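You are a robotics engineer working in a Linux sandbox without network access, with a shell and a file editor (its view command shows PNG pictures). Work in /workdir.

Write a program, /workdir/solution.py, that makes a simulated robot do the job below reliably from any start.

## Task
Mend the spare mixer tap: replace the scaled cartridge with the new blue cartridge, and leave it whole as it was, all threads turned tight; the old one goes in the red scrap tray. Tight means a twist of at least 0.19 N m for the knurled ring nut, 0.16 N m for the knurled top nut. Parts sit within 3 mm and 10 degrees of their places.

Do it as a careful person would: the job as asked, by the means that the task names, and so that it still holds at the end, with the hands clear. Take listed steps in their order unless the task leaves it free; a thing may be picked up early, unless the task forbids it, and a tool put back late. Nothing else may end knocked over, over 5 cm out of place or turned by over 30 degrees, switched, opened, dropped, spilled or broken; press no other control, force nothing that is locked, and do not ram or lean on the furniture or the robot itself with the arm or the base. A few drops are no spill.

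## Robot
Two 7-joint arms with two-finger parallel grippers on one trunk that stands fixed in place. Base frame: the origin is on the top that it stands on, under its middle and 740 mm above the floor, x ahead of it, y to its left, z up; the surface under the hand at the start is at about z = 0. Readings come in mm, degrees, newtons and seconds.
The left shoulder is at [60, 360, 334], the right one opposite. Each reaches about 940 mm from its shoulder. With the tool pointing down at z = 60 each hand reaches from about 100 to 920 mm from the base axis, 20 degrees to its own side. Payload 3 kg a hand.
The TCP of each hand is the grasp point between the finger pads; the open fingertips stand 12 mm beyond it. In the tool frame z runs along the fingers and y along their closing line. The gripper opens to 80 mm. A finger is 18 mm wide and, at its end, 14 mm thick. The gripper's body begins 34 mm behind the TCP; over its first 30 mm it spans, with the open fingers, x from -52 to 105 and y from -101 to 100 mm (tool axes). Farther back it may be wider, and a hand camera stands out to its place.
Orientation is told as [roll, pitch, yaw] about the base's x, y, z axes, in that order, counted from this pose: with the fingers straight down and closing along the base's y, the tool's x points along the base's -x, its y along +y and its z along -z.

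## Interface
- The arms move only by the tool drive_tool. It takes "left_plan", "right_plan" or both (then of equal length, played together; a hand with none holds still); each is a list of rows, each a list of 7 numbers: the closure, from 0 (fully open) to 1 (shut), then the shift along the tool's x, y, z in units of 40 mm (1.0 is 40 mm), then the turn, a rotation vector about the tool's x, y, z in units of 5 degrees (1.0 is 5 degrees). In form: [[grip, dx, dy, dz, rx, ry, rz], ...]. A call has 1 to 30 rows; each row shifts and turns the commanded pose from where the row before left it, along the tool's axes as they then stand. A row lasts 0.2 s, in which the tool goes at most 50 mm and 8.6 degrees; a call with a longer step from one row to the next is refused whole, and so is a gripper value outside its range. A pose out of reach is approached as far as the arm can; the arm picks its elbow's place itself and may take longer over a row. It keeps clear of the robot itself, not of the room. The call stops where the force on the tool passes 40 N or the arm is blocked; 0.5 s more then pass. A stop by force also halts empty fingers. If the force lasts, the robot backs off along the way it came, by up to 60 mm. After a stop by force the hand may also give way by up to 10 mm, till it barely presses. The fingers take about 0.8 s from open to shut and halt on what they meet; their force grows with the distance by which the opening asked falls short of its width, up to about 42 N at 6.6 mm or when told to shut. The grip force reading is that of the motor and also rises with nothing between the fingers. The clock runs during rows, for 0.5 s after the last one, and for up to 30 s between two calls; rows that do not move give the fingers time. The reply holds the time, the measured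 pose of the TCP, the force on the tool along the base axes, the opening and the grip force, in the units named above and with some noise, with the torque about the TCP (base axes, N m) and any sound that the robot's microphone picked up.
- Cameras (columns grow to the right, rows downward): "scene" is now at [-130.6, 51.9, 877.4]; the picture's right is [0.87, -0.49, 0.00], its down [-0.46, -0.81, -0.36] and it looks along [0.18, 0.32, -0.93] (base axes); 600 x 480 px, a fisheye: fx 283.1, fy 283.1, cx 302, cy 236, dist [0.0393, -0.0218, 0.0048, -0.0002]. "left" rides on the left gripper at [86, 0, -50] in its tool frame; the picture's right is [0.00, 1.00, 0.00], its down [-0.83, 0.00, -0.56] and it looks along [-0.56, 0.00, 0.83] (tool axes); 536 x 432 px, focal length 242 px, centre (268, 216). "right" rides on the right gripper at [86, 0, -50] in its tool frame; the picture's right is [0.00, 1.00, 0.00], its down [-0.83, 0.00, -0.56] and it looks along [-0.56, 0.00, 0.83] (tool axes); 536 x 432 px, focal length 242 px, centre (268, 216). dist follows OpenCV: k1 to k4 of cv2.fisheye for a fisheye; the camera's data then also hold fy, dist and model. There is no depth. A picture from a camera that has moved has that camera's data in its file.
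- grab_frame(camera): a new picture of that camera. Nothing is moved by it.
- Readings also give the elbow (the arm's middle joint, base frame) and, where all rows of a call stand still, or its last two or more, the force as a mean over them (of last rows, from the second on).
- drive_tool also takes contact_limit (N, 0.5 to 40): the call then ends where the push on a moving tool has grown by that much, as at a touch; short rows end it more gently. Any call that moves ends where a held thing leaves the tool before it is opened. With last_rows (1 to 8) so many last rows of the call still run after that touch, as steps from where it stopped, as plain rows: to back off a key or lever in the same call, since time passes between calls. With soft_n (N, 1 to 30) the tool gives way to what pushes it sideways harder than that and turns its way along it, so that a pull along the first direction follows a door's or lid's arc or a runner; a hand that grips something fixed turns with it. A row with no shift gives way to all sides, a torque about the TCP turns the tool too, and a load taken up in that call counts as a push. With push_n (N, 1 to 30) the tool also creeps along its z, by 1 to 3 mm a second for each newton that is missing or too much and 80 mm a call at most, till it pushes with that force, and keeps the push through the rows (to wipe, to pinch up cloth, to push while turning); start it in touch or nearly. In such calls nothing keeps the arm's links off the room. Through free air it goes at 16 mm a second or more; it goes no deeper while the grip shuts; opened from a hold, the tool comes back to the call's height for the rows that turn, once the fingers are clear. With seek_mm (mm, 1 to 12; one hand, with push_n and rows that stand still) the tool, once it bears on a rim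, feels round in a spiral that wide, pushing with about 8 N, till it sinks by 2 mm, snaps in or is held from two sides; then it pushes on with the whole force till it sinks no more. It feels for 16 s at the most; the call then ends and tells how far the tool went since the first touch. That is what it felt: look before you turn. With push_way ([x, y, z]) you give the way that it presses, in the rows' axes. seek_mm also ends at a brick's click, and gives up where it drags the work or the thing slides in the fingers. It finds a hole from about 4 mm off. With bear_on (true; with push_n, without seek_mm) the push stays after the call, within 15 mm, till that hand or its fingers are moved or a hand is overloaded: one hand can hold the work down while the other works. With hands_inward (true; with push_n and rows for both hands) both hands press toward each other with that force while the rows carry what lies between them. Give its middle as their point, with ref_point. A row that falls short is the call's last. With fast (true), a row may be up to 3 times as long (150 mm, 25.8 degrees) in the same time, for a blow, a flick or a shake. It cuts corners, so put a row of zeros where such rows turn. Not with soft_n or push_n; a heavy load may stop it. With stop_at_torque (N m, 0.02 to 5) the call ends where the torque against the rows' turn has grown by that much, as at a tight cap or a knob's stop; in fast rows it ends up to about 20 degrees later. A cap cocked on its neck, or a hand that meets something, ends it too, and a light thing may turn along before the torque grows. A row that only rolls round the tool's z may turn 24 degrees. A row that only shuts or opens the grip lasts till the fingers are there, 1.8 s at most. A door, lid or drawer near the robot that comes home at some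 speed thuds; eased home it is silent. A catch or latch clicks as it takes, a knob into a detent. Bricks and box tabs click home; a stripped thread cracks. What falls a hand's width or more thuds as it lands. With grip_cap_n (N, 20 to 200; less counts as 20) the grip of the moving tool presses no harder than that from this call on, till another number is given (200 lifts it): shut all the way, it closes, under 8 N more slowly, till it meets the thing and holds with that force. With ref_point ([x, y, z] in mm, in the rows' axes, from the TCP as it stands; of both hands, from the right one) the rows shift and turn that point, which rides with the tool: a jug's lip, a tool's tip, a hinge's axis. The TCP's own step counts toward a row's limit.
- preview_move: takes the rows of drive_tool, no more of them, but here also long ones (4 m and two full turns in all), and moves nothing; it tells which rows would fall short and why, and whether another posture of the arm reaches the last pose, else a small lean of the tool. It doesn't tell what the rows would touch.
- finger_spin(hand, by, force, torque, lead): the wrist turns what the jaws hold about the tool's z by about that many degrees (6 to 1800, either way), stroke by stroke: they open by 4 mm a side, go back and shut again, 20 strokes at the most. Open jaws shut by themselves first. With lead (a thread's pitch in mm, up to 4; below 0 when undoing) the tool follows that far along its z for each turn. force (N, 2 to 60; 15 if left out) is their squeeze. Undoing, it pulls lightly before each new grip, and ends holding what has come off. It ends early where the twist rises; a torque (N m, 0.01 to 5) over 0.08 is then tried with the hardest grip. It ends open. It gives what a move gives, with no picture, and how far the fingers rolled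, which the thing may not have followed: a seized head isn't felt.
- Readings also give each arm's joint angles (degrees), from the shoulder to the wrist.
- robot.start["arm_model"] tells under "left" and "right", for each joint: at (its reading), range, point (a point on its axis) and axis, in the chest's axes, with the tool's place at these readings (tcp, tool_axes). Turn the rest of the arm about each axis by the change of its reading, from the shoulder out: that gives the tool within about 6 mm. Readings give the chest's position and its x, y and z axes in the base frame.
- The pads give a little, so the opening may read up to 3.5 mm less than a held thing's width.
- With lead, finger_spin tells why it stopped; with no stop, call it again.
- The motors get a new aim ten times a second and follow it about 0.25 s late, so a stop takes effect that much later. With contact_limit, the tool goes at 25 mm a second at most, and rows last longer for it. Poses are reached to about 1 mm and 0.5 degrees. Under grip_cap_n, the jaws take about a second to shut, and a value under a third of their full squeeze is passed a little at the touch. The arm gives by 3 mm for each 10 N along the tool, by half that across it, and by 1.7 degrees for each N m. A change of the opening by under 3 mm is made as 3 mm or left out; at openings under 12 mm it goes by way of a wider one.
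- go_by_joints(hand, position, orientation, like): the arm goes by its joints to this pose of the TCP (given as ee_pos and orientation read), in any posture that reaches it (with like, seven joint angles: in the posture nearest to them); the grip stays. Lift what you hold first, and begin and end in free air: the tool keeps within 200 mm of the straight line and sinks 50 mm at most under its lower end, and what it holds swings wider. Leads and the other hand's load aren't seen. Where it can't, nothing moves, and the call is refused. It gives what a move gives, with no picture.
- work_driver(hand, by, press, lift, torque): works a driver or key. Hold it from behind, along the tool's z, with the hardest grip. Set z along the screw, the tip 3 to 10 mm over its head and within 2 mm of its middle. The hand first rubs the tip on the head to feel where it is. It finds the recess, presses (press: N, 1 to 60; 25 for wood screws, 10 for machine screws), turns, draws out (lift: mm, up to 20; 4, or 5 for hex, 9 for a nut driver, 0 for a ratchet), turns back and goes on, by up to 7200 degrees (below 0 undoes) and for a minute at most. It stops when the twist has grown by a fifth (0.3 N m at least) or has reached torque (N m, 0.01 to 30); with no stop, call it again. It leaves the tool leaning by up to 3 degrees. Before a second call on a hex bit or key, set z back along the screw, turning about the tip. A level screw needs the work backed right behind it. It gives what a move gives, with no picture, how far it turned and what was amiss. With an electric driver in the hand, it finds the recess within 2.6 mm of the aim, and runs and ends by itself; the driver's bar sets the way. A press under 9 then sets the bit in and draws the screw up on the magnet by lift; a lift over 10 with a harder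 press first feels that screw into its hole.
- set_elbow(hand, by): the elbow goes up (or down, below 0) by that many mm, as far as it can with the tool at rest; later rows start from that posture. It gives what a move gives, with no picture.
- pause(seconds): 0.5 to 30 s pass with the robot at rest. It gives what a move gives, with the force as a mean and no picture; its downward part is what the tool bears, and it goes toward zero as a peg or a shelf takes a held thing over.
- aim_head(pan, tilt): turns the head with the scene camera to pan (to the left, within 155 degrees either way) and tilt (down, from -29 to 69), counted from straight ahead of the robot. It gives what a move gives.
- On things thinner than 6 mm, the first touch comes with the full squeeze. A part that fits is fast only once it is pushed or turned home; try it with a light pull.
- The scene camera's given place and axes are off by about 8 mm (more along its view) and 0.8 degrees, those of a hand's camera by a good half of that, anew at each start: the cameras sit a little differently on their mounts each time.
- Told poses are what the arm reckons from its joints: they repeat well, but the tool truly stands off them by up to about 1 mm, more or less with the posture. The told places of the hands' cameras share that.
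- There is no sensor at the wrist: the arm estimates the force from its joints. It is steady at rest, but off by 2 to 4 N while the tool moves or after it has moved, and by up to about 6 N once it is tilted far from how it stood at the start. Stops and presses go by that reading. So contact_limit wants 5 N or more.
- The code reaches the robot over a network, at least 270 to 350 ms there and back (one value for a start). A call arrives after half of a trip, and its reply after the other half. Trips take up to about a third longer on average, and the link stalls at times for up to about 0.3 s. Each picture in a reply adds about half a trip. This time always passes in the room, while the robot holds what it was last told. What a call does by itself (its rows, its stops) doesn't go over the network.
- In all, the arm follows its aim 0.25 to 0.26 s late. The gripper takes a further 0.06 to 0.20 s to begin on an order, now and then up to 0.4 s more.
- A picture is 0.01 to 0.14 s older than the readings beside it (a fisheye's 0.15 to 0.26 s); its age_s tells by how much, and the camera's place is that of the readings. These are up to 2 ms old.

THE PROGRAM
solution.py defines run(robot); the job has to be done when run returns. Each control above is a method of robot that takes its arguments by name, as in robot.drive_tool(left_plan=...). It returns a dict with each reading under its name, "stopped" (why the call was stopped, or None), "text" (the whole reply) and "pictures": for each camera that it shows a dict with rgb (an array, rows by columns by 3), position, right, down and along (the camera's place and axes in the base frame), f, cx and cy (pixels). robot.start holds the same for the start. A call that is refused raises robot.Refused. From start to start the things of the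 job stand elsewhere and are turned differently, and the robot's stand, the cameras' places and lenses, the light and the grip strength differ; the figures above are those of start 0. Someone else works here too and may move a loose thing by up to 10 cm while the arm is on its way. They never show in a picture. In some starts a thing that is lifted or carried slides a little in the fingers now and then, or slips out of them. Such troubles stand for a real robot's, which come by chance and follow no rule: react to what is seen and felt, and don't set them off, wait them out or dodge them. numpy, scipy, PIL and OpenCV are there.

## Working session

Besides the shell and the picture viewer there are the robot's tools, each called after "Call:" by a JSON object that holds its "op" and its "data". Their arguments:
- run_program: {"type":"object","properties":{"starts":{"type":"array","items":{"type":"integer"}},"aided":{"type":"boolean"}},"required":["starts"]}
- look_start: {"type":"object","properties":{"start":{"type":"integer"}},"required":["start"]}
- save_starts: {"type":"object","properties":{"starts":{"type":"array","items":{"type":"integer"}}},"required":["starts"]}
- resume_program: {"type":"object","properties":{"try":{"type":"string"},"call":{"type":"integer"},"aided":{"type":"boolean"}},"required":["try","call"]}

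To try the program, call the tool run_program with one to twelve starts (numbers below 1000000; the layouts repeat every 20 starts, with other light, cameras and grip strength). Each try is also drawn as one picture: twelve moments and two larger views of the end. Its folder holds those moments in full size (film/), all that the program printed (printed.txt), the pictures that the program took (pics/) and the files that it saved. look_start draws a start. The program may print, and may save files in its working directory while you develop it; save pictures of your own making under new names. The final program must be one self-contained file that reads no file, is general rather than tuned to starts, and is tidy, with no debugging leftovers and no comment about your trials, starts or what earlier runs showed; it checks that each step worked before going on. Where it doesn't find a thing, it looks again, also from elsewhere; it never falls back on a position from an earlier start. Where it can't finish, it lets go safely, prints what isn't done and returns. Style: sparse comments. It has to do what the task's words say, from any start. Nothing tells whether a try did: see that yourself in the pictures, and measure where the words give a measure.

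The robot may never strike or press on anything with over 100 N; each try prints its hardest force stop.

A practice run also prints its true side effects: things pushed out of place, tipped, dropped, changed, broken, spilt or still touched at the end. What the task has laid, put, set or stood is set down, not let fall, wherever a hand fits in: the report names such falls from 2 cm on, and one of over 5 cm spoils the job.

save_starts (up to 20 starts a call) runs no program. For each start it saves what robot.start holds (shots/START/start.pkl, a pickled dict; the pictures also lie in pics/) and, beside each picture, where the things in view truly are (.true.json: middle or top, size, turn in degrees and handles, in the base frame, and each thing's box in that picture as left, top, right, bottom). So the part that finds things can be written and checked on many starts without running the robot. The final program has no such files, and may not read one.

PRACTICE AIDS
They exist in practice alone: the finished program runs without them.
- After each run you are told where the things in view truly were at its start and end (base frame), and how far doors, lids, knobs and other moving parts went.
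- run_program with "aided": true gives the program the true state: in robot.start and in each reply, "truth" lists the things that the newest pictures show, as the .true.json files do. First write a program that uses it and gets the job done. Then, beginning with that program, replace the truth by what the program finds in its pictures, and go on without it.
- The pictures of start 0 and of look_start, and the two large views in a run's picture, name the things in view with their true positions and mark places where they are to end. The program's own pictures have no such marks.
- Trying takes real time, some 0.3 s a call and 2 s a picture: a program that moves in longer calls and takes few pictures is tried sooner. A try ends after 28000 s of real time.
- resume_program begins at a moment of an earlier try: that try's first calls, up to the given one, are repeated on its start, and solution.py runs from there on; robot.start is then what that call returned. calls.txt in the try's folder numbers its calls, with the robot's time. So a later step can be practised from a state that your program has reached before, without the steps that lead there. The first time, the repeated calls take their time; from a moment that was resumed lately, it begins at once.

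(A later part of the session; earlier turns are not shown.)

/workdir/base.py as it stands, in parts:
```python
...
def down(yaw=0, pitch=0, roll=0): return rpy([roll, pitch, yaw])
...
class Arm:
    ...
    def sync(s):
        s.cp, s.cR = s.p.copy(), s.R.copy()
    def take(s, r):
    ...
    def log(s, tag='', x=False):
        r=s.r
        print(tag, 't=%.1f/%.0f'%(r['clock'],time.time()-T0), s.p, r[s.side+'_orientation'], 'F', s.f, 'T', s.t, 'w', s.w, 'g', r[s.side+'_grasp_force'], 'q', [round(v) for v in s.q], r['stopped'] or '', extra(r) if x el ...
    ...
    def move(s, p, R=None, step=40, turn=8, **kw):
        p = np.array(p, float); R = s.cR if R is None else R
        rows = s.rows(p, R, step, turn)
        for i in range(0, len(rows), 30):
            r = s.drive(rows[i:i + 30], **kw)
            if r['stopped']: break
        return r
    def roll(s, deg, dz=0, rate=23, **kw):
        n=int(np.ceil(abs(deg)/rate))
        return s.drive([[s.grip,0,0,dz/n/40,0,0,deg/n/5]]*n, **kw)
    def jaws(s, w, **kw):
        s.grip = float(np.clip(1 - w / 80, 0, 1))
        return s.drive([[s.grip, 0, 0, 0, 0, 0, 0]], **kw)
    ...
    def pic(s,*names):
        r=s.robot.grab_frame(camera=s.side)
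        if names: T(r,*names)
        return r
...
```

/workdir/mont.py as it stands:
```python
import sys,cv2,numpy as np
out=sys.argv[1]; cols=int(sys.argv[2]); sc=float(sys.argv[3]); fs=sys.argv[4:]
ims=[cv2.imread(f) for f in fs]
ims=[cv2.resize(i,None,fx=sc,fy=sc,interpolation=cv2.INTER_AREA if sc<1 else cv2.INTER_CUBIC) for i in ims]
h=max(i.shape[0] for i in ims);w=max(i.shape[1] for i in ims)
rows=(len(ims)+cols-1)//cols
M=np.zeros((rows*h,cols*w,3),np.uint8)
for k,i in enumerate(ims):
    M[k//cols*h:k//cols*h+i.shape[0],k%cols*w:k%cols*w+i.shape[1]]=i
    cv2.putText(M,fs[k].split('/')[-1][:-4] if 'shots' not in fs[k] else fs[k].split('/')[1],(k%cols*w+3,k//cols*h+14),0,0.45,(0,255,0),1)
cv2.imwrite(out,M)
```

View /workdir/v/m.png

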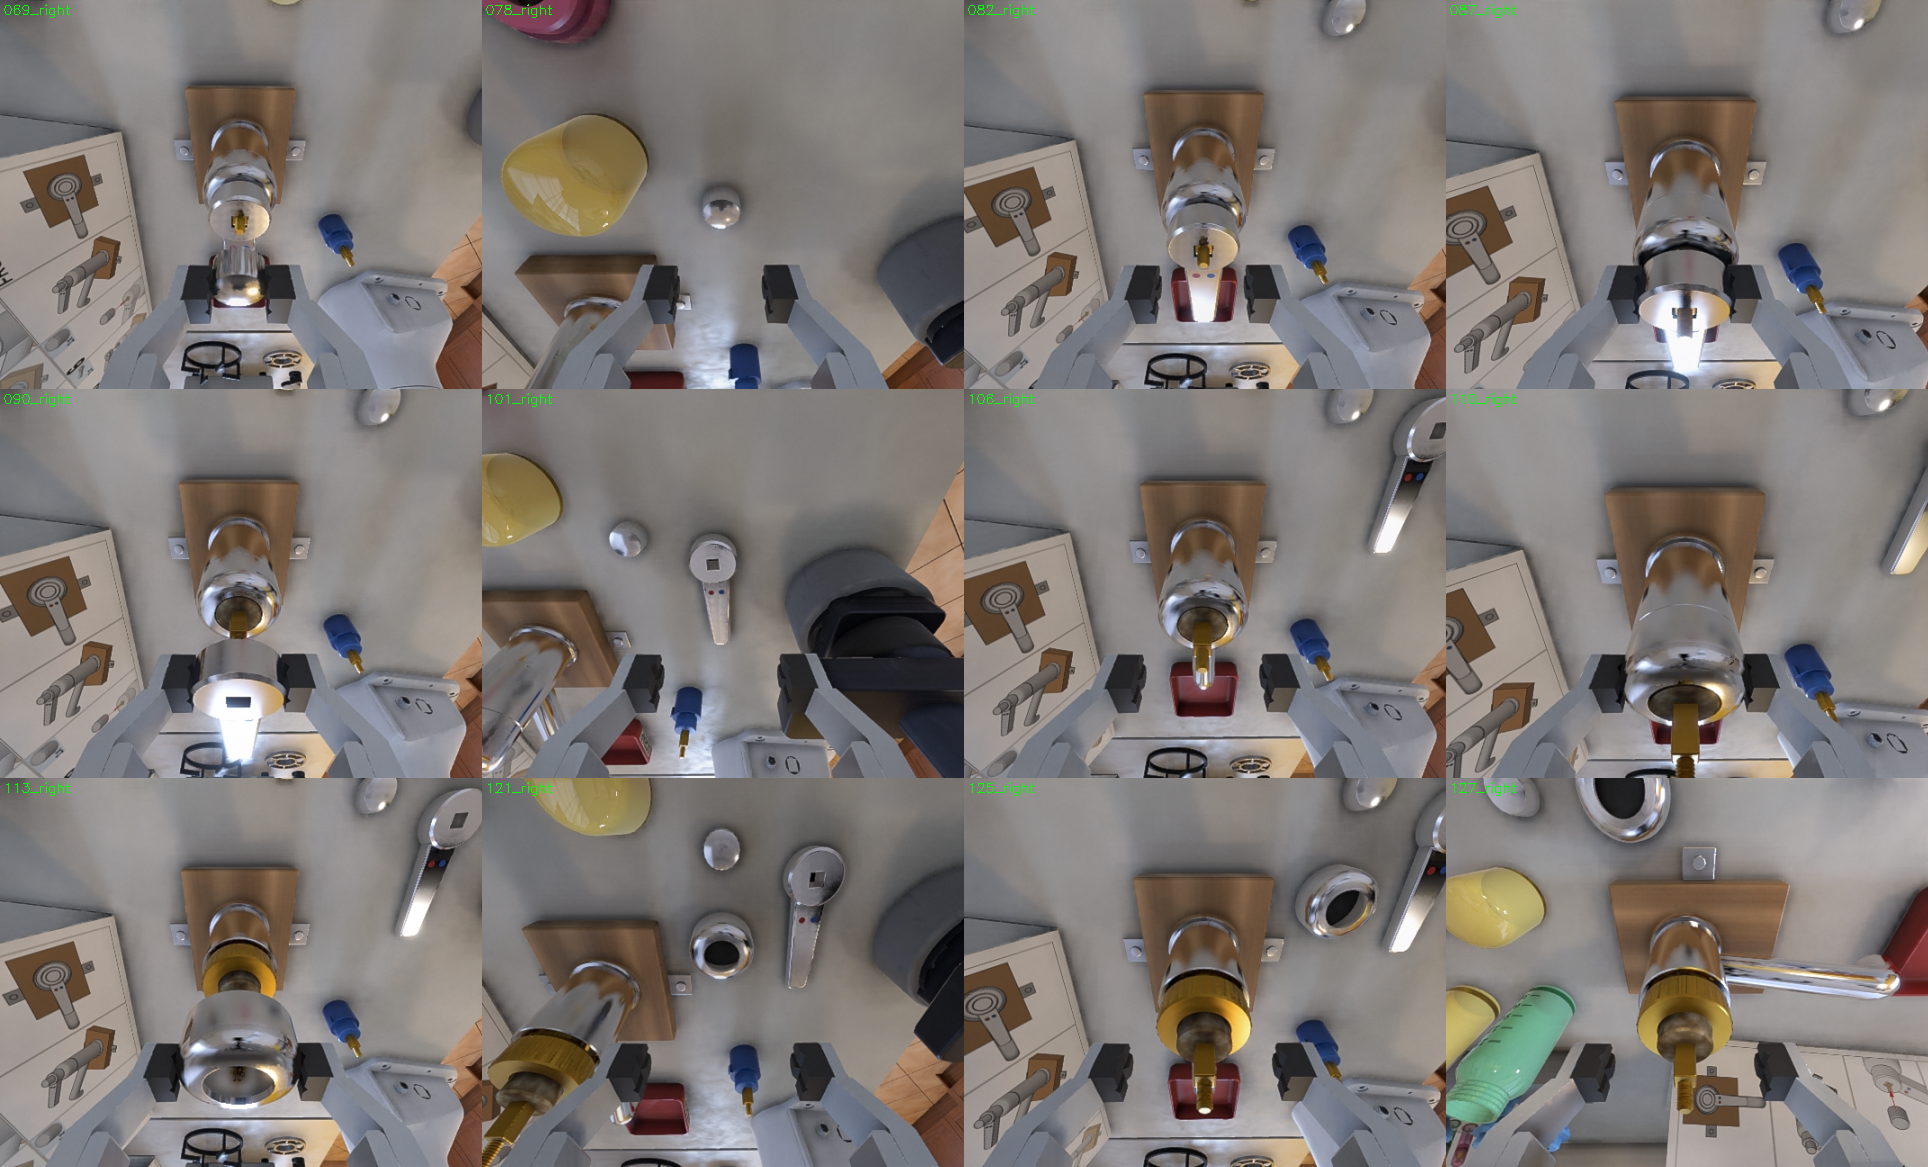

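```bash
cd /workdir
cat > e6.py <<'E'
def unscrew(A,w,pitch,name):
    A.roll(80-A.q[6]); A.log('wound')
    for k in range(9):
        A.jaws(0,grip_cap_n=30); A.log('grip')
        A.roll(-264,dz=-pitch*264/360); A.log('undo')
        z=A.p[2]; f=A.f[2]
        A.move(A.cp+[0,0,2.5]); A.log('pull')
        if A.p[2]-z>1.7 and A.f[2]-f>-3.5:
            A.pic(name); return
        A.move(A.cp-[0,0,2.5])
        A.jaws(w+10); A.roll(264)
        A.pic(name)
def natural(A,p,yaw):
    az=np.degrees(np.arctan2(p[1]+360,p[0]-60))
    r=A.take(A.robot.go_by_joints(hand='right',position=list(map(float,p)),orientation=[0,0,yaw],like=[az,-5,0,140,0,40,az-yaw])); A.sync(); A.log('gbj',True)
def run(robot):
    A = Arm(robot,'right')
    A.move([282,45,200]); A.log(); natural(A,[282,45,200],0)
    A.move([282,45,150],down(0)); A.jaws(60)
    A.move([282,45,104.5],step=15); A.log('down')
    unscrew(A,45,1.5,'ring')
    A.move([282,45,165],step=5); A.log('lifted'); A.pic('ring','scaled')
    A.move([282,45,200],down(0)); A.log(); natural(A,[282,45,200],0)
    A.move([130,85,200]); A.log(); A.pic('ring')
    A.move([130,85,100]); A.log('')
    A.move([282,45,200]) if False else None
    A.move([130,85,200]); A.move([282,190,200]); A.move([380,170,200]); A.move([380,170,120]); A.log(); 
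    A.move([282,180,200],down(0)); A.move([180,270,200],down(0)); A.log('near left base',True)
    A.move([282,180,200],down(0)); A.log()
    A.move([282,285,200],down(0));A.move([282,285,28]); A.log('above')
    A.move([282,285,10],step=1,contact_limit=6); A.log('touch')
    A.jaws(58); A.move(A.cp+[0,0,50]); A.pic('ring'); A.move([282,285,200])
    A.move([282,45,200]); A.move([282,45,140]); A.pic('scaled'); A.move([282,45,140],down(90)); A.pic('scaled')
    A.jaws(40); A.move([282,45,122],step=10); A.jaws(0); A.log('cart'); A.pic('scaled')
    A.move([282,45,190],step=3); A.log('out'); A.pic('scaled')
    A.move([282,45,200],down(0)); A.pic('scaled')
    A.move([310,45,200],down(0)); A.pic('scaled')
E
cat base.py e6.py > solution.py
```

```text
(no output)
```

Call:
{"op": "resume_program", "data": {"try": "007_start1", "call": 102, "aided": true}}

```text
start 1: the program ran to its end; ended at 318 s after 74 calls; force stops 1, the hardest at 40 N; side effects: mend worn is still touched; picture: runs/008_start1/film.png
truly, at the start (base frame, mm): blue cartridge middle [155.0, 164.0, 36.0], turned 70.0 degrees; loose chrome lever middle [282.0, 85.0, 125.0], turned -90.0 degrees; chrome dome middle [282.0, 45.0, 103.0], turned -90.0 degrees; knurled top nut middle [282.0, 45.0, 141.0], turned -90.0 degrees; mend scrap top [282.0, 285.0, 4.0], turned -90.0 degrees; vent tube middle [462.0, -93.0, 51.0], turned 90.0 degrees; tap leaflet middle [529.0, 230.0, 133.0], turned -97.0 degrees; vent tube middle [462.0, -155.0, 51.0], turned 90.0 degrees; vent tube middle [462.0, -217.0, 51.0], turned 90.0 degrees; vent stand middle [462.0, -155.0, 23.0], turned -90.0 degrees; green baby bottle middle [357.0, -100.0, 55.0], turned -70.0 degrees; red scrap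 tray middle [282.0, 285.0, 13.0], turned -90.0 degrees; yellow baby bottle middle [357.0, -183.0, 55.0], turned -50.0 degrees
truly, at the end (base frame, mm): blue cartridge middle [155.0, 164.0, 36.0], turned 70.0 degrees; loose chrome lever middle [114.0, -4.0, 8.0], turned -86.0 degrees; knurled ring nut middle [282.0, 284.0, 12.0], turned -119.0 degrees; chrome dome middle [181.0, 10.0, 14.0], turned -90.0 degrees; knurled top nut middle [180.0, -60.0, 8.0], turned -101.0 degrees; scaled cartridge middle [311.0, 45.0, 185.0], turned 172.0 degrees; mend scrap top [282.0, 285.0, 4.0], turned -90.0 degrees; green baby bottle middle [357.0, -100.0, 55.0], turned -70.0 degrees; yellow hood middle [247.0, -93.0, 23.0], turned 90.0 degrees; vent tube middle [462.0, -93.0, 51.0], turned 90.0 degrees; yellow baby bottle middle [357.0, -183.0, 55.0], turned -50.0 degrees; vent tube middle [462.0, -155.0, 51.0], turned 90.0 degrees; pink collar middle [247.0, -171.0, 10.0], turned 90.0 degrees; tap leaflet middle [529.0, 230.0, 133.0], turned -97.0 degrees; vent stand middle [462.0, -155.0, 23.0], turned -90.0 degrees; red scrap tray middle [282.0, 285.0, 13.0], turned -90.0 degrees
 g 27.2 q [55, -3, 7, 144, 1, 39, 61]  stops so far: 1, the hardest at 40 N
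 t=266.5/302 [130.   84.8 199.8] [0.1, 0.0, 0.1] F [0.7 0.1 0.1] T [ 0.02 -0.01  0.02] w 46.0 g 27.7 q [63, -5, 18, 146, 2, 38, 79]  
     knurled ring nut [131.0, 85.0, 195.0] [45.0, 45.0, 15.0] yaw -113.0 tilt 0 [187.0, 202.0]
 t=268.6/305 [130.4  84.1  99.6] [0.1, 0.0, 0.2] F [0.1 0.1 1.2] T [-0.18  0.02  0.1 ] w 46.0 g 28.1 q [69, 11, 11, 147, -6, 22, 85]  
 t=275.3/315 [380.4 169.1 119.4] [-0.1, 0.2, 0.1] F [-0.3  0.3 -0.9] T [-0.06 -0.02  0.  ] w 45.2 g 28.6 q [56, 29, 3, 112, -2, 40, 60]  
near left base t=279.6/322 [188.7 262.5 199.8] [0.1, 0.0, 0.0] F [ 1.4 -0.1 -0.5] T [ 0.    0.15 -0.05] w 45.2 g 28.6 q [48, 28, 34, 106, -19, 52, 90]  right hand out of reach, approached as far as the arm can: row 4 (row 4: the arm would meet the other arm; short by 11.0 mm and 0.0 degrees) | right joints allow a turn about the tool's z of: [0.0, -30.0] | stops so far: 1, the hardest at 40 N
 t=281.3/325 [282.3 179.  200.5] [0.0, 0.1, 0.1] F [ 0.1  1.  -0.1] T [-0.21  0.06 -0.02] w 45.2 g 28.4 q [36, 18, 33, 119, -14, 47, 77]  
above t=284.6/330 [281.9 284.5  27.7] [0.0, 0.0, 0.1] F [0.5 0.1 1. ] T [-0.07  0.1  -0.06] w 45.2 g 28.8 q [50, 52, 23, 92, -28, 42, 87]  
touch t=287.5/335 [281.6 284.8  20.1] [-0.3, 0.1, 0.1] F [ 0.2  4.3 -0.7] T [-0.28  0.17 -0.04] w 45.2 g 28.0 q [51, 52, 23, 92, -28, 42, 87] stopped in row 10 (right hand): the force on the tool changed by as much as was asked; the commanded pose now lies on the row's line, as far along as the tool got 
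     knurled ring nut [282.0, 284.0, 12.0] [45.0, 45.0, 15.0] yaw -119.0 tilt 0 [4.0, 19.0]
     scaled cartridge [280.0, 45.0, 107.0] [35.0, 38.0, 72.0] yaw -97.0 tilt 0 [71.0, 143.0]
     scaled cartridge [280.0, 45.0, 107.0] [35.0, 38.0, 72.0] yaw -97.0 tilt 0 [71.0, 143.0]
cart t=305.7/355 [281.4  44.1 121.7] [-0.2, -0.1, 89.9] F [0.3 0.2 0.1] T [-0.08 -0.02  0.09] w 24.7 g 26.8 q [19, 11, 40, 145, -16, 27, -17]  
     scaled cartridge [280.0, 45.0, 107.0] [35.0, 38.0, 72.0] yaw -96.0 tilt 0 [71.0, 143.0]
out t=311.8/363 [281.1  44.  191.3] [-0.2, -0.2, 89.9] F [ 0.4  0.2 -1.3] T [-0.06  0.09 -0.11] w 25.0 g 28.6 q [16, -2, 45, 144, 3, 37, -31]  
     scaled cartridge [280.0, 45.0, 176.0] [35.0, 38.0, 72.0] yaw -98.0 tilt 0 [140.0, 212.0]
     scaled cartridge [282.0, 45.0, 186.0] [35.0, 38.0, 72.0] yaw 172.0 tilt 0 [150.0, 222.0]
     scaled cartridge [311.0, 45.0, 185.0] [35.0, 38.0, 72.0] yaw 172.0 tilt 0 [149.0, 221.0]
```

```bash
cd /workdir; cat runs/008*/printed.txt | cut -c1-250| head -c 5500
```

```text
 t=184.0/195 [282.   45.3 200. ] [0.0, -0.1, 0.0] F [-0.1 -0.8 -0.1] T [ 0.01 -0.04  0.  ] w 64.5 g 0.1 q [0, -5, 62, 144, 8, 39, 56]  
gbj t=186.8/196 [282.3  44.8 200.2] [0.0, -0.1, 0.0] F [-0.5  0.6 -0.2] T [-0.08 -0.14  0.01] w 64.5 g 0.0 q [54, -3, 8, 144, 0, 39, 61]  stops so far: 1, the hardest at 40 N
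down t=191.1/199 [281.7  46.3 108.8] [0.3, -0.3, 0.0] F [-0.8 -1.3 10.8] T [ 0.07 -0.15  0.03] w 59.5 g 0.0 q [59, 10, 2, 145, -1, 24, 62]  
wound t=192.2/201 [282.   46.7 108.7] [0.2, 0.1, -17.5] F [ 0.1 -1.7 13. ] T [-0.06  0.01 -0.07] w 59.5 g 0.1 q [61, 11, 0, 145, 0, 25, 78]  
grip t=193.8/203 [281.3  45.4 108.7] [-0.1, 0.0, -17.7] F [-2.8 -5.1 15.3] T [-0.27  0.03 -0.08] w 46.5 g 27.6 q [61, 10, 0, 145, 0, 25, 79]  
undo t=197.2/210 [282.   45.  109.7] [0.1, 0.1, -113.8] F [-0.2 -4.4 12.5] T [-0.21  0.1  -0.02] w 45.2 g 22.2 q [19, 14, 40, 144, -20, 26, -170]  
pull t=198.3/212 [282.   45.  109.7] [0.1, 0.2, -113.8] F [ 1.1 -2.4  6.2] T [-0.19  0.06 -0.06] w 45.2 g 22.2 q [19, 14, 40, 144, -20, 26, -170]  
     knurled ring nut [282.0, 45.0, 101.0] [45.0, 45.0, 15.0] yaw 156.0 tilt 0 [93.0, 108.0]
grip t=206.5/224 [281.6  45.3 109. ] [0.0, -0.1, -18.1] F [-0.2 -1.6  9.4] T [-0.11 -0.01 -0.03] w 46.0 g 27.5 q [58, 10, 3, 145, -2, 25, 81]  
undo t=209.8/228 [282.2  45.1 109.6] [0.1, 0.1, -114.2] F [ 1.5 -1.  11.1] T [-0.25  0.03 -0.06] w 45.8 g 27.2 q [19, 14, 39, 144, -20, 26, -170]  
pull t=210.9/230 [282.2  45.1 109.6] [0.1, 0.1, -114.2] F [2.9 1.2 4.7] T [-0.24  0.01 -0.09] w 45.8 g 26.8 q [19, 14, 39, 144, -20, 26, -170]  
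     knurled ring nut [282.0, 45.0, 102.0] [45.0, 45.0, 15.0] yaw 61.0 tilt 0 [94.0, 109.0]
grip t=219.4/240 [281.7  45.3 109.1] [-0.1, 0.0, -18.0] F [-0.2 -0.9  8. ] T [-0.26  0.04 -0.01] w 46.5 g 27.4 q [58, 10, 4, 145, -2, 25, 80]  
undo t=222.7/246 [282.1  45.2 110.1] [0.0, 0.2, -114.1] F [2.2 0.4 8. ] T [-0.31  0.    0.04] w 46.5 g 27.6 q [19, 14, 39, 144, -20, 26, -170]  
pull t=223.8/247 [282.1  45.2 110.1] [0.0, 0.2, -114.1] F [3.7 2.9 1.5] T [-0.27 -0.03  0.03] w 46.3 g 27.0 q [19, 14, 39, 144, -20, 26, -170]  
     knurled ring nut [282.0, 45.0, 103.0] [45.0, 45.0, 15.0] yaw -35.0 tilt 0 [95.0, 110.0]
grip t=232.1/257 [281.7  45.  108.8] [0.0, 0.1, -18.0] F [-0.6  0.6  4.5] T [-0.11  0.06 -0.02] w 46.5 g 27.4 q [57, 10, 4, 145, -2, 25, 80]  
undo t=235.4/261 [282.1  45.4 110.1] [0.1, 0.0, -114.1] F [3.  1.7 2.8] T [-0.28  0.18  0.01] w 46.5 g 27.2 q [19, 14, 39, 144, -20, 26, -170]  
pull t=236.5/263 [282.1  45.4 110.1] [0.1, 0.0, -114.1] F [ 4.2  3.9 -3.6] T [-0.26  0.16  0.  ] w 46.5 g 27.8 q [19, 14, 39, 144, -20, 26, -170]  
     knurled ring nut [282.0, 45.0, 104.0] [45.0, 45.0, 15.0] yaw -131.0 tilt 0 [97.0, 112.0]
grip t=244.3/271 [281.7  45.3 108.8] [0.2, 0.0, -17.7] F [-0.3 -0.7 -0.1] T [0.01 0.05 0.02] w 46.0 g 28.0 q [56, 10, 5, 145, -2, 24, 80]  
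undo t=247.6/275 [281.9  45.7 110. ] [-0.1, 0.0, -113.5] F [ 0.  -0.9  0.1] T [ 0.02 -0.01 -0.04] w 46.0 g 28.0 q [20, 14, 39, 144, -19, 26, -171]  
pull t=248.7/277 [281.5  45.5 111.9] [-0.1, -0.1, -113.8] F [-0.7 -1.  -0.1] T [ 0.05  0.05 -0.05] w 46.0 g 27.8 q [19, 13, 39, 144, -19, 27, -172]  
     knurled ring nut [282.0, 45.0, 108.0] [45.0, 45.0, 15.0] yaw 133.0 tilt 0 [100.0, 116.0]
lifted t=252.4/282 [281.1  44.8 165.4] [-0.1, 0.0, -113.8] F [ 0.5  0.2 -2. ] T [-0.09  0.05  0.02] w 46.0 g 27.2 q [15, 3, 46, 145, -3, 34, -182]  
     knurled ring nut [281.0, 44.0, 161.0] [45.0, 45.0, 15.0] yaw 133.0 tilt 0 [153.0, 168.0]
     scaled cartridge [280.0, 45.0, 107.0] [35.0, 38.0, 72.0] yaw -97.0 tilt 0 [71.0, 143.0]
 t=256.8/288 [279.7  46.1 189.2] [0.2, -0.3, -38.8] F [ 0.2 -0.6  0.5] T [-0.08 -0.03  0.04] w 46.0 g 27.2 q [-23, 99, 101, 137, -88, 104, -208]  
gbj t=264.8/300 [281.7  45.1 200.3] [0.1, 0.0, 0.1] F [ 0.9  0.1 -1.7] T [-0.1   0.21  0.07] w 46.0 g 27.2 q [55, -3, 7, 144, 1, 39, 61]  stops so far: 1, the hardest at 40 N
 t=266.5/302 [130.   84.8 199.8] [0.1, 0.0, 0.1] F [0.7 0.1 0.1] T [ 0.02 -0.01  0.02] w 46.0 g 27.7 q [63, -5, 18, 146, 2, 38, 79]  
     knurled ring nut [131.0, 85.0, 195.0] [45.0, 45.0, 15.0] yaw -113.0 tilt 0 [187.0, 202.0]
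 t=268.6/305 [130.4  84.1  99.6] [0.1, 0.0, 0.2] F [0.1 0.1 1.2] T [-0.18  0.02  0.1 ] w 46.0 g 28.1 q [69, 11, 11, 147, -6, 22, 85]  
 t=275.3/315 [380.4 169.1 119.4] [-0.1, 0.2, 0.1] F [-0.3  0.3 -0.9] T [-0.06 -0.02  0.  ] w 45.2 g 28.6 q [56, 29, 3, 112, -2, 40, 60]  
near left base t=279.6/322 [188.7 262.5 199.8] [0.1, 0.0, 0.0] F [ 1.4 -0.1 -0.5] T [ 0.    0.15 -0.05] w 45.2 g 28.6 q [48, 28, 34, 106, -19, 52, 90]  right hand out of reach, approached as far as the arm can: row 4 (row 4: the arm would meet the ot
 t=281.3/325 [282.3 179.  200.5] [0.0, 0.1, 0.1] F [ 0.1  1.  -0.1] T [-0.21  0.06 -0.02] w 45.2 g 28.4 q [36, 18, 33, 119, -14, 47, 77]  
above t=284.6/330 [281.9 284.5  27.7] [0.0, 0.0, 0.1] F [0.5 0.1 1. ] T [-0.07  0.1  -0.06] w 45.2 g 28.8 q [50, 52, 23, 92, -28, 42, 87]  
touch t=287.5/335 [281.6 284.8  20.1] [-0.3, 0.1, 0.1] F [ 0.2  4.3 -0.7] T [-0.28  0.17 -0.04] w 45.2 g 28.0 q [51, 52, 23, 92, -28, 42, 87] stopped in row 10 (right hand): the force on the tool changed by as much as was asked; the commanded pose no
     knurled ring nut [282.0, 284.0, 12.0] [45.0, 45.0, 15.0] yaw -119.0 tilt 0 [4.0, 19.0]
     scaled cartridge [280.0, 45.0, 107.0] [35.0, 38.0, 72.0] yaw -97.0 tilt 0 [71.0, 143.0]
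     scaled cartridge [280.0, 45.0, 107.0] [35.0, 38.0, 72.0] yaw -97.0 tilt 0 [71.0, 143.0]
cart t=305.7/355 [281.4  44.1 121.7]
```

```bash
cd /workdir
ls runs/008*/pics/*.png | xargs -n1 basename | tr '\n' ' '; tail -3 runs/008*/calls.txt; F=($(ls runs/008*/pics/*_right.png)); n=${#F[@]}; python3 mont.py v/m.png 3 1.2 ${F[@]:n-9:1} ${F[@]:n-7:1} ${F[@]:n-6:1} ${F[@]:n-4:1} ${F[@]:n-2:2}
```

```text
128_right.png 144_right.png 152_right.png 160_right.png 168_right.png 172_right.png 174_right.png 179_right.png 195_right.png 199_right.png 201_right.png 206_right.png 208_right.png 210_right.png 212_right.png 174 316.2 s grab_frame
175 317.5 s drive_tool
176 317.9 s grab_frame
```

View /workdir/v/m.png

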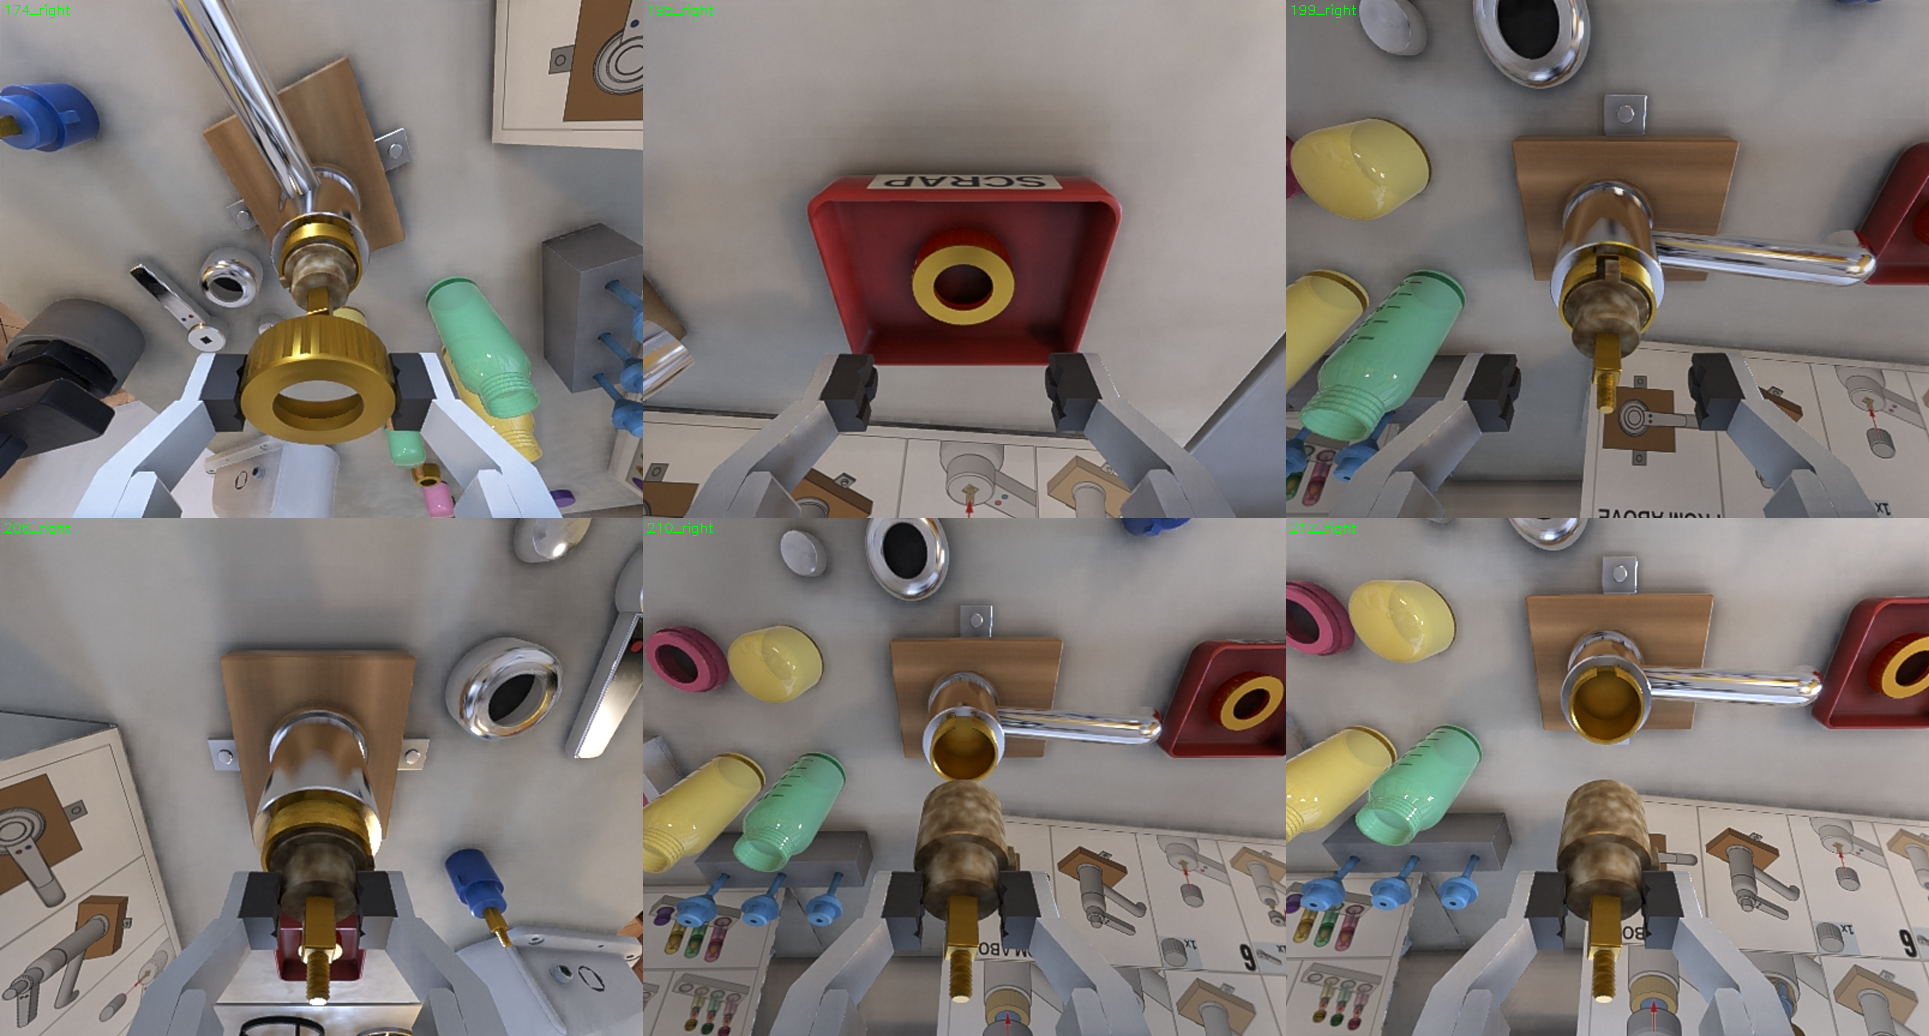

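```bash
cd /workdir; cat >> base.py <<'E'
def natural(A,p,yaw):
    az=np.degrees(np.arctan2(p[1]+360,p[0]-60))
    r=A.take(A.robot.go_by_joints(hand='right',position=list(map(float,p)),orientation=[0,0,yaw],like=[az,-5,0,140,0,40,az-yaw])); A.sync()
def turn(A,yaw):
    cur=np.degrees(np.arctan2(-A.cR[1,0],-A.cR[0,0]))
    d=(cur-yaw+180)%360-180
    if A.q[6]+d>112: d-=360
    if A.q[6]+d<-202: d+=360
    if abs(d)>0.5: A.roll(d)
    A.move(A.cp,down(yaw))
def fetch(A,xy,yaw,z,w,name,cap=30):
    A.move([A.cp[0],A.cp[1],200]); A.move([xy[0],xy[1],200]); turn(A,yaw); natural(A,[xy[0],xy[1],200],yaw); A.jaws(w+16)
    A.move([xy[0],xy[1],z+30],down(yaw)); A.move([xy[0],xy[1],z],step=10); A.log('at '+name,True)
    A.jaws(0,grip_cap_n=cap); A.log('held'); A.move([xy[0],xy[1],200]); A.pic(name)
def probe(A,xy,z0,z1,offs,name):
    for o in offs:
        A.move([xy[0]+o[0],xy[1]+o[1],z0],step=10); p=A.p.copy()
        A.move([xy[0]+o[0],xy[1]+o[1],z1],step=2,contact_limit=7); A.log('probe %s from %s'%(o,p))
E
cat > e7.py <<'E'
def run(robot):
    A = Arm(robot,'right')
    A.move([380,170,200]); A.move([380,170,58]); A.move([380,170,45],step=1,contact_limit=6); A.log('touch')
    A.jaws(40); A.move([380,170,200]); A.pic('scaled')
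    fetch(A,(153.6,164.5),120,49,25,'blue')
    A.move([282,45,200]); turn(A,-40); A.move([282,45,165]); A.pic('blue')
    probe(A,(282,45),160,140,[(3,0),(2,0),(1,0),(0,2),(0,0)],'blue'); A.pic('blue')
    A.move([282,45,115],step=2,contact_limit=7); A.log('seat'); A.pic('blue')
    A.jaws(40); A.move([282,45,160]); A.pic('blue')
    fetch(A,(282,284),0,19,45,'ring')
    A.move([282,45,200]); turn(A,120); A.move([282,45,165])
    A.move([282,45,135]); A.pic('ring','blue')
    probe(A,(282,45),135,108,[(3,0),(2,0),(1,0),(0,0)],'ring'); A.pic('ring','blue')
E
cat base.py e7.py > solution.py
```

```text
(no output)
```

Call:
{"op": "resume_program", "data": {"try": "008_start1", "call": 176, "aided": true}}

```text
start 1: the program ran to its end; ended at 425 s after 64 calls; force stops 0; side effects: mend nut is still touched; picture: runs/009_start1/film.png
truly, at the start (base frame, mm): blue cartridge middle [155.0, 164.0, 36.0], turned 70.0 degrees; loose chrome lever middle [282.0, 85.0, 125.0], turned -90.0 degrees; chrome dome middle [282.0, 45.0, 103.0], turned -90.0 degrees; knurled top nut middle [282.0, 45.0, 141.0], turned -90.0 degrees; mend scrap top [282.0, 285.0, 4.0], turned -90.0 degrees; vent tube middle [462.0, -93.0, 51.0], turned 90.0 degrees; tap leaflet middle [529.0, 230.0, 133.0], turned -97.0 degrees; vent tube middle [462.0, -155.0, 51.0], turned 90.0 degrees; vent tube middle [462.0, -217.0, 51.0], turned 90.0 degrees; vent stand middle [462.0, -155.0, 23.0], turned -90.0 degrees; green baby bottle middle [357.0, -100.0, 55.0], turned -70.0 degrees; red scrap tray middle [282.0, 285.0, 13.0], turned -90.0 degrees; yellow baby bottle middle [357.0, -183.0, 55.0], turned -50.0 degrees
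truly, at the end (base frame, mm): blue cartridge middle [281.0, 45.0, 107.0], turned -90.0 degrees; loose chrome lever middle [114.0, -4.0, 8.0], turned -86.0 degrees; knurled ring nut middle [282.0, 45.0, 104.0], turned 0.0 degrees; chrome dome middle [181.0, 10.0, 14.0], turned -90.0 degrees; knurled top nut middle [180.0, -60.0, 8.0], turned -101.0 degrees; scaled cartridge middle [381.0, 172.0, 36.0], turned 173.0 degrees; mend scrap top [282.0, 285.0, 4.0], turned -90.0 degrees; yellow hood middle [247.0, -93.0, 23.0], turned 90.0 degrees; pink collar middle [247.0, -171.0, 10.0], turned 90.0 degrees; red scrap tray middle [282.0, 285.0, 13.0], turned -90.0 degrees; tap leaflet middle [529.0, 230.0, 133.0], turned -97.0 degrees; teat middle [247.0, -249.0, 19.0], turned 90.0 degrees; green hood middle [247.0, -327.0, 23.0], turned 90.0 degrees; pan support middle [347.0, 600.0, 22.0], turned -70.0 degrees
row's line, as far along as the tool got 
     blue cartridge [281.0, 46.0, 107.0] [35.0, 38.0, 72.0] yaw -90.0 tilt 0 [71.0, 143.0]
     blue cartridge [281.0, 45.0, 107.0] [35.0, 38.0, 72.0] yaw -90.0 tilt 0 [71.0, 143.0]
at ring t=393.6/239 [282.5 284.7  19.4] [-0.5, 0.0, -0.3] F [0.8 2.  3.4] T [-0.28  0.12 -0.04] w 60.6 g 0.0 q [70, 49, 1, 92, -2, 39, 72]  right joints allow a turn about the tool's z of: [60.0, -310.0] | stops so far: 1, the hardest at 40 N
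held t=395.3/240 [282.3 284.7  19.5] [-0.4, 0.1, -0.2] F [0.9 3.4 2.9] T [-0.33  0.1  -0.11] w 45.2 g 27.8 q [70, 49, 1, 93, -2, 39, 72]  
     knurled ring nut [282.0, 284.0, 191.0] [45.0, 45.0, 15.0] yaw -120.0 tilt 0 [184.0, 199.0]
     coffee pot ring [172.0, 610.0, 6.0] [98.0, 98.0, 12.0] yaw 90.0 tilt 0 [0.0, 12.0]
     blue cartridge [281.0, 45.0, 107.0] [35.0, 38.0, 72.0] yaw -90.0 tilt 0 [71.0, 143.0]
     knurled ring nut [281.0, 45.0, 127.0] [45.0, 45.0, 15.0] yaw 1.0 tilt 1 [120.0, 135.0]
probe (3, 0) from [284.3  45.5 134.8] t=410.1/263 [284.9  45.4 121.3] [0.2, 0.1, 119.9] F [ 0.1 -0.2  1.4] T [-0.09  0.08  0.07] w 45.0 g 28.0 q [66, 9, -5, 144, 2, 27, -60] stopped in row 10 (right hand): the force on the tool changed by as much as was asked; the commanded pose now lies on the row's line, as far along as the tool got 
probe (2, 0) from [283.6  44.9 135.1] t=414.4/269 [283.5  45.2 119.5] [0.2, 0.1, 119.9] F [ 0.5 -0.9 -0.1] T [-0.06  0.08  0.01] w 45.0 g 27.8 q [66, 9, -5, 145, 2, 27, -60] stopped in row 10 (right hand): the force on the tool changed by as much as was asked; the commanded pose now lies on the row's line, as far along as the tool got 
probe (1, 0) from [283.3  43.8 135.1] t=419.4/275 [282.4  44.4 112.6] [0.2, 0.2, 120.0] F [1.4 0.  1.2] T [0.07 0.09 0.16] w 45.0 g 27.7 q [66, 10, -4, 145, 2, 26, -60] stopped in row 14 (right hand): the force on the tool changed by as much as was asked; the commanded pose now lies on the row's line, as far along as the tool got 
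probe (0, 0) from [283.   44.2 135.1] t=424.7/281 [282.2  44.3 113. ] [0.2, 0.1, 119.9] F [ 0.  -1.   1.4] T [0.05 0.16 0.  ] w 45.0 g 27.5 q [65, 10, -4, 145, 2, 26, -60] stopped in row 14 (right hand): the force on the tool changed by as much as was asked; the commanded pose now lies on the row's line, as far along as the tool got 
     blue cartridge [281.0, 45.0, 107.0] [35.0, 38.0, 72.0] yaw -90.0 tilt 0 [71.0, 143.0]
     knurled ring nut [282.0, 45.0, 104.0] [45.0, 45.0, 15.0] yaw 0.0 tilt 0 [97.0, 112.0]
```

```bash
cd /workdir; cat runs/009*/printed.txt | cut -c1-200| head -c 4500; tail -1 runs/009*/calls.txt
```

```text
touch t=325.8/179 [380.1 171.1  49.4] [0.2, -0.2, -0.3] F [1.3 0.  1.6] T [-0.04  0.07  0.08] w 25.0 g 27.1 q [29, 43, 30, 109, -34, 37, 81] stopped in row 13 (right hand): the force on the tool chang
     scaled cartridge [381.0, 172.0, 36.0] [35.0, 38.0, 72.0] yaw 173.0 tilt 0 [0.0, 72.0]
at blue t=343.0/193 [153.  165.1  49.2] [0.0, 0.0, 120.2] F [-0.2 -0.2  1.1] T [-0.11 -0.02 -0.04] w 39.8 g 0.1 q [78, 27, 2, 130, -2, 23, -39]  right joints allow a turn about the tool's z of: [190.0
held t=344.8/194 [153.1 164.8  49.3] [0.0, 0.0, 120.2] F [-0.1 -0.1  1.3] T [-0.12 -0.04 -0.04] w 24.7 g 26.8 q [78, 27, 2, 130, -2, 23, -39]  
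     blue cartridge [155.0, 163.0, 187.0] [35.0, 38.0, 72.0] yaw 70.0 tilt 0 [151.0, 223.0]
     blue cartridge [280.0, 46.0, 151.0] [35.0, 38.0, 72.0] yaw -90.0 tilt 0 [115.0, 188.0]
probe (3, 0) from [285.5  45.4 160. ] t=357.6/208 [285.3  45.6 150.2] [0.1, 0.0, -40.0] F [ 0.9 -0.2  0.7] T [-0.04  0.1  -0.08] w 24.7 g 27.2 q [56, 4, 5, 144, -1, 31, 102] stopped in row 8 (right ha
probe (2, 0) from [282.9  45.  159.9] t=361.4/212 [283.7  45.  148.4] [0.0, 0.0, -40.0] F [-1.3  0.1  0.9] T [-0.07 -0.13 -0.05] w 24.7 g 27.4 q [55, 4, 6, 145, -1, 31, 102] stopped in row 8 (right ha
probe (1, 0) from [283.   44.6 160.5] t=365.7/215 [282.9  44.6 140. ] [0.0, 0.0, -40.0] F [-1.5  0.3  2.4] T [-0.02 -0.21 -0.02] w 24.7 g 26.2 q [55, 6, 6, 145, -1, 30, 102]  
probe (0, 2) from [281.4  46.6 161. ] t=369.7/219 [281.9  46.6 149.3] [0.0, 0.0, -40.0] F [ 1.4 -0.1  1.5] T [-0.04  0.13 -0.03] w 24.7 g 26.5 q [55, 4, 6, 145, -1, 31, 102] stopped in row 8 (right ha
probe (0, 0) from [282.   44.8 160. ] t=374.1/222 [282.1  44.8 140.1] [0.0, 0.0, -40.0] F [0.9 1.2 0.7] T [-0.29  0.08  0.02] w 24.7 g 26.8 q [55, 6, 6, 145, -1, 30, 102]  
     blue cartridge [280.0, 45.0, 127.0] [35.0, 38.0, 72.0] yaw -90.0 tilt 0 [91.0, 163.0]
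seat t=378.2/227 [282.7  45.2 120.2] [0.1, 0.0, -40.0] F [ 0.8 -0.1  2.1] T [-0.19  0.15  0.05] w 24.7 g 26.3 q [55, 9, 6, 145, -2, 26, 103] stopped in row 13 (right hand): the force on the tool chang
     blue cartridge [281.0, 46.0, 107.0] [35.0, 38.0, 72.0] yaw -90.0 tilt 0 [71.0, 143.0]
     blue cartridge [281.0, 45.0, 107.0] [35.0, 38.0, 72.0] yaw -90.0 tilt 0 [71.0, 143.0]
at ring t=393.6/239 [282.5 284.7  19.4] [-0.5, 0.0, -0.3] F [0.8 2.  3.4] T [-0.28  0.12 -0.04] w 60.6 g 0.0 q [70, 49, 1, 92, -2, 39, 72]  right joints allow a turn about the tool's z of: [60.0, -310
held t=395.3/240 [282.3 284.7  19.5] [-0.4, 0.1, -0.2] F [0.9 3.4 2.9] T [-0.33  0.1  -0.11] w 45.2 g 27.8 q [70, 49, 1, 93, -2, 39, 72]  
     knurled ring nut [282.0, 284.0, 191.0] [45.0, 45.0, 15.0] yaw -120.0 tilt 0 [184.0, 199.0]
     coffee pot ring [172.0, 610.0, 6.0] [98.0, 98.0, 12.0] yaw 90.0 tilt 0 [0.0, 12.0]
     blue cartridge [281.0, 45.0, 107.0] [35.0, 38.0, 72.0] yaw -90.0 tilt 0 [71.0, 143.0]
     knurled ring nut [281.0, 45.0, 127.0] [45.0, 45.0, 15.0] yaw 1.0 tilt 1 [120.0, 135.0]
probe (3, 0) from [284.3  45.5 134.8] t=410.1/263 [284.9  45.4 121.3] [0.2, 0.1, 119.9] F [ 0.1 -0.2  1.4] T [-0.09  0.08  0.07] w 45.0 g 28.0 q [66, 9, -5, 144, 2, 27, -60] stopped in row 10 (right h
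probe (2, 0) from [283.6  44.9 135.1] t=414.4/269 [283.5  45.2 119.5] [0.2, 0.1, 119.9] F [ 0.5 -0.9 -0.1] T [-0.06  0.08  0.01] w 45.0 g 27.8 q [66, 9, -5, 145, 2, 27, -60] stopped in row 10 (right h
probe (1, 0) from [283.3  43.8 135.1] t=419.4/275 [282.4  44.4 112.6] [0.2, 0.2, 120.0] F [1.4 0.  1.2] T [0.07 0.09 0.16] w 45.0 g 27.7 q [66, 10, -4, 145, 2, 26, -60] stopped in row 14 (right hand):
probe (0, 0) from [283.   44.2 135.1] t=424.7/281 [282.2  44.3 113. ] [0.2, 0.1, 119.9] F [ 0.  -1.   1.4] T [0.05 0.16 0.  ] w 45.0 g 27.5 q [65, 10, -4, 145, 2, 26, -60] stopped in row 14 (right han
     blue cartridge [281.0, 45.0, 107.0] [35.0, 38.0, 72.0] yaw -90.0 tilt 0 [71.0, 143.0]
     knurled ring nut [282.0, 45.0, 104.0] [45.0, 45.0, 15.0] yaw 0.0 tilt 0 [97.0, 112.0]
240 425.1 s grab_frame
```

```bash
cd /workdir
cat > e8.py <<'E'
def run(robot):
    A = Arm(robot,'right')
    A.move([282,45,111.5]); A.log('preload')
    A.roll(-120); A.log('back'); A.pic('ring')
    for k in range(8):
        A.roll(264,dz=1.1,rate=12,stop_at_torque=0.12); A.log('do',True); st=A.r['stopped']; A.pic('ring','blue')
        if st: break
        A.jaws(55); A.move([282,45,111.8]); A.roll(-264); A.jaws(0); A.log('grip')
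    for k in range(14):
        A.roll(2); A.log('step',True)
    A.pic('ring','blue')
E
cat base.py e8.py > solution.py
```

```text
(no output)
```

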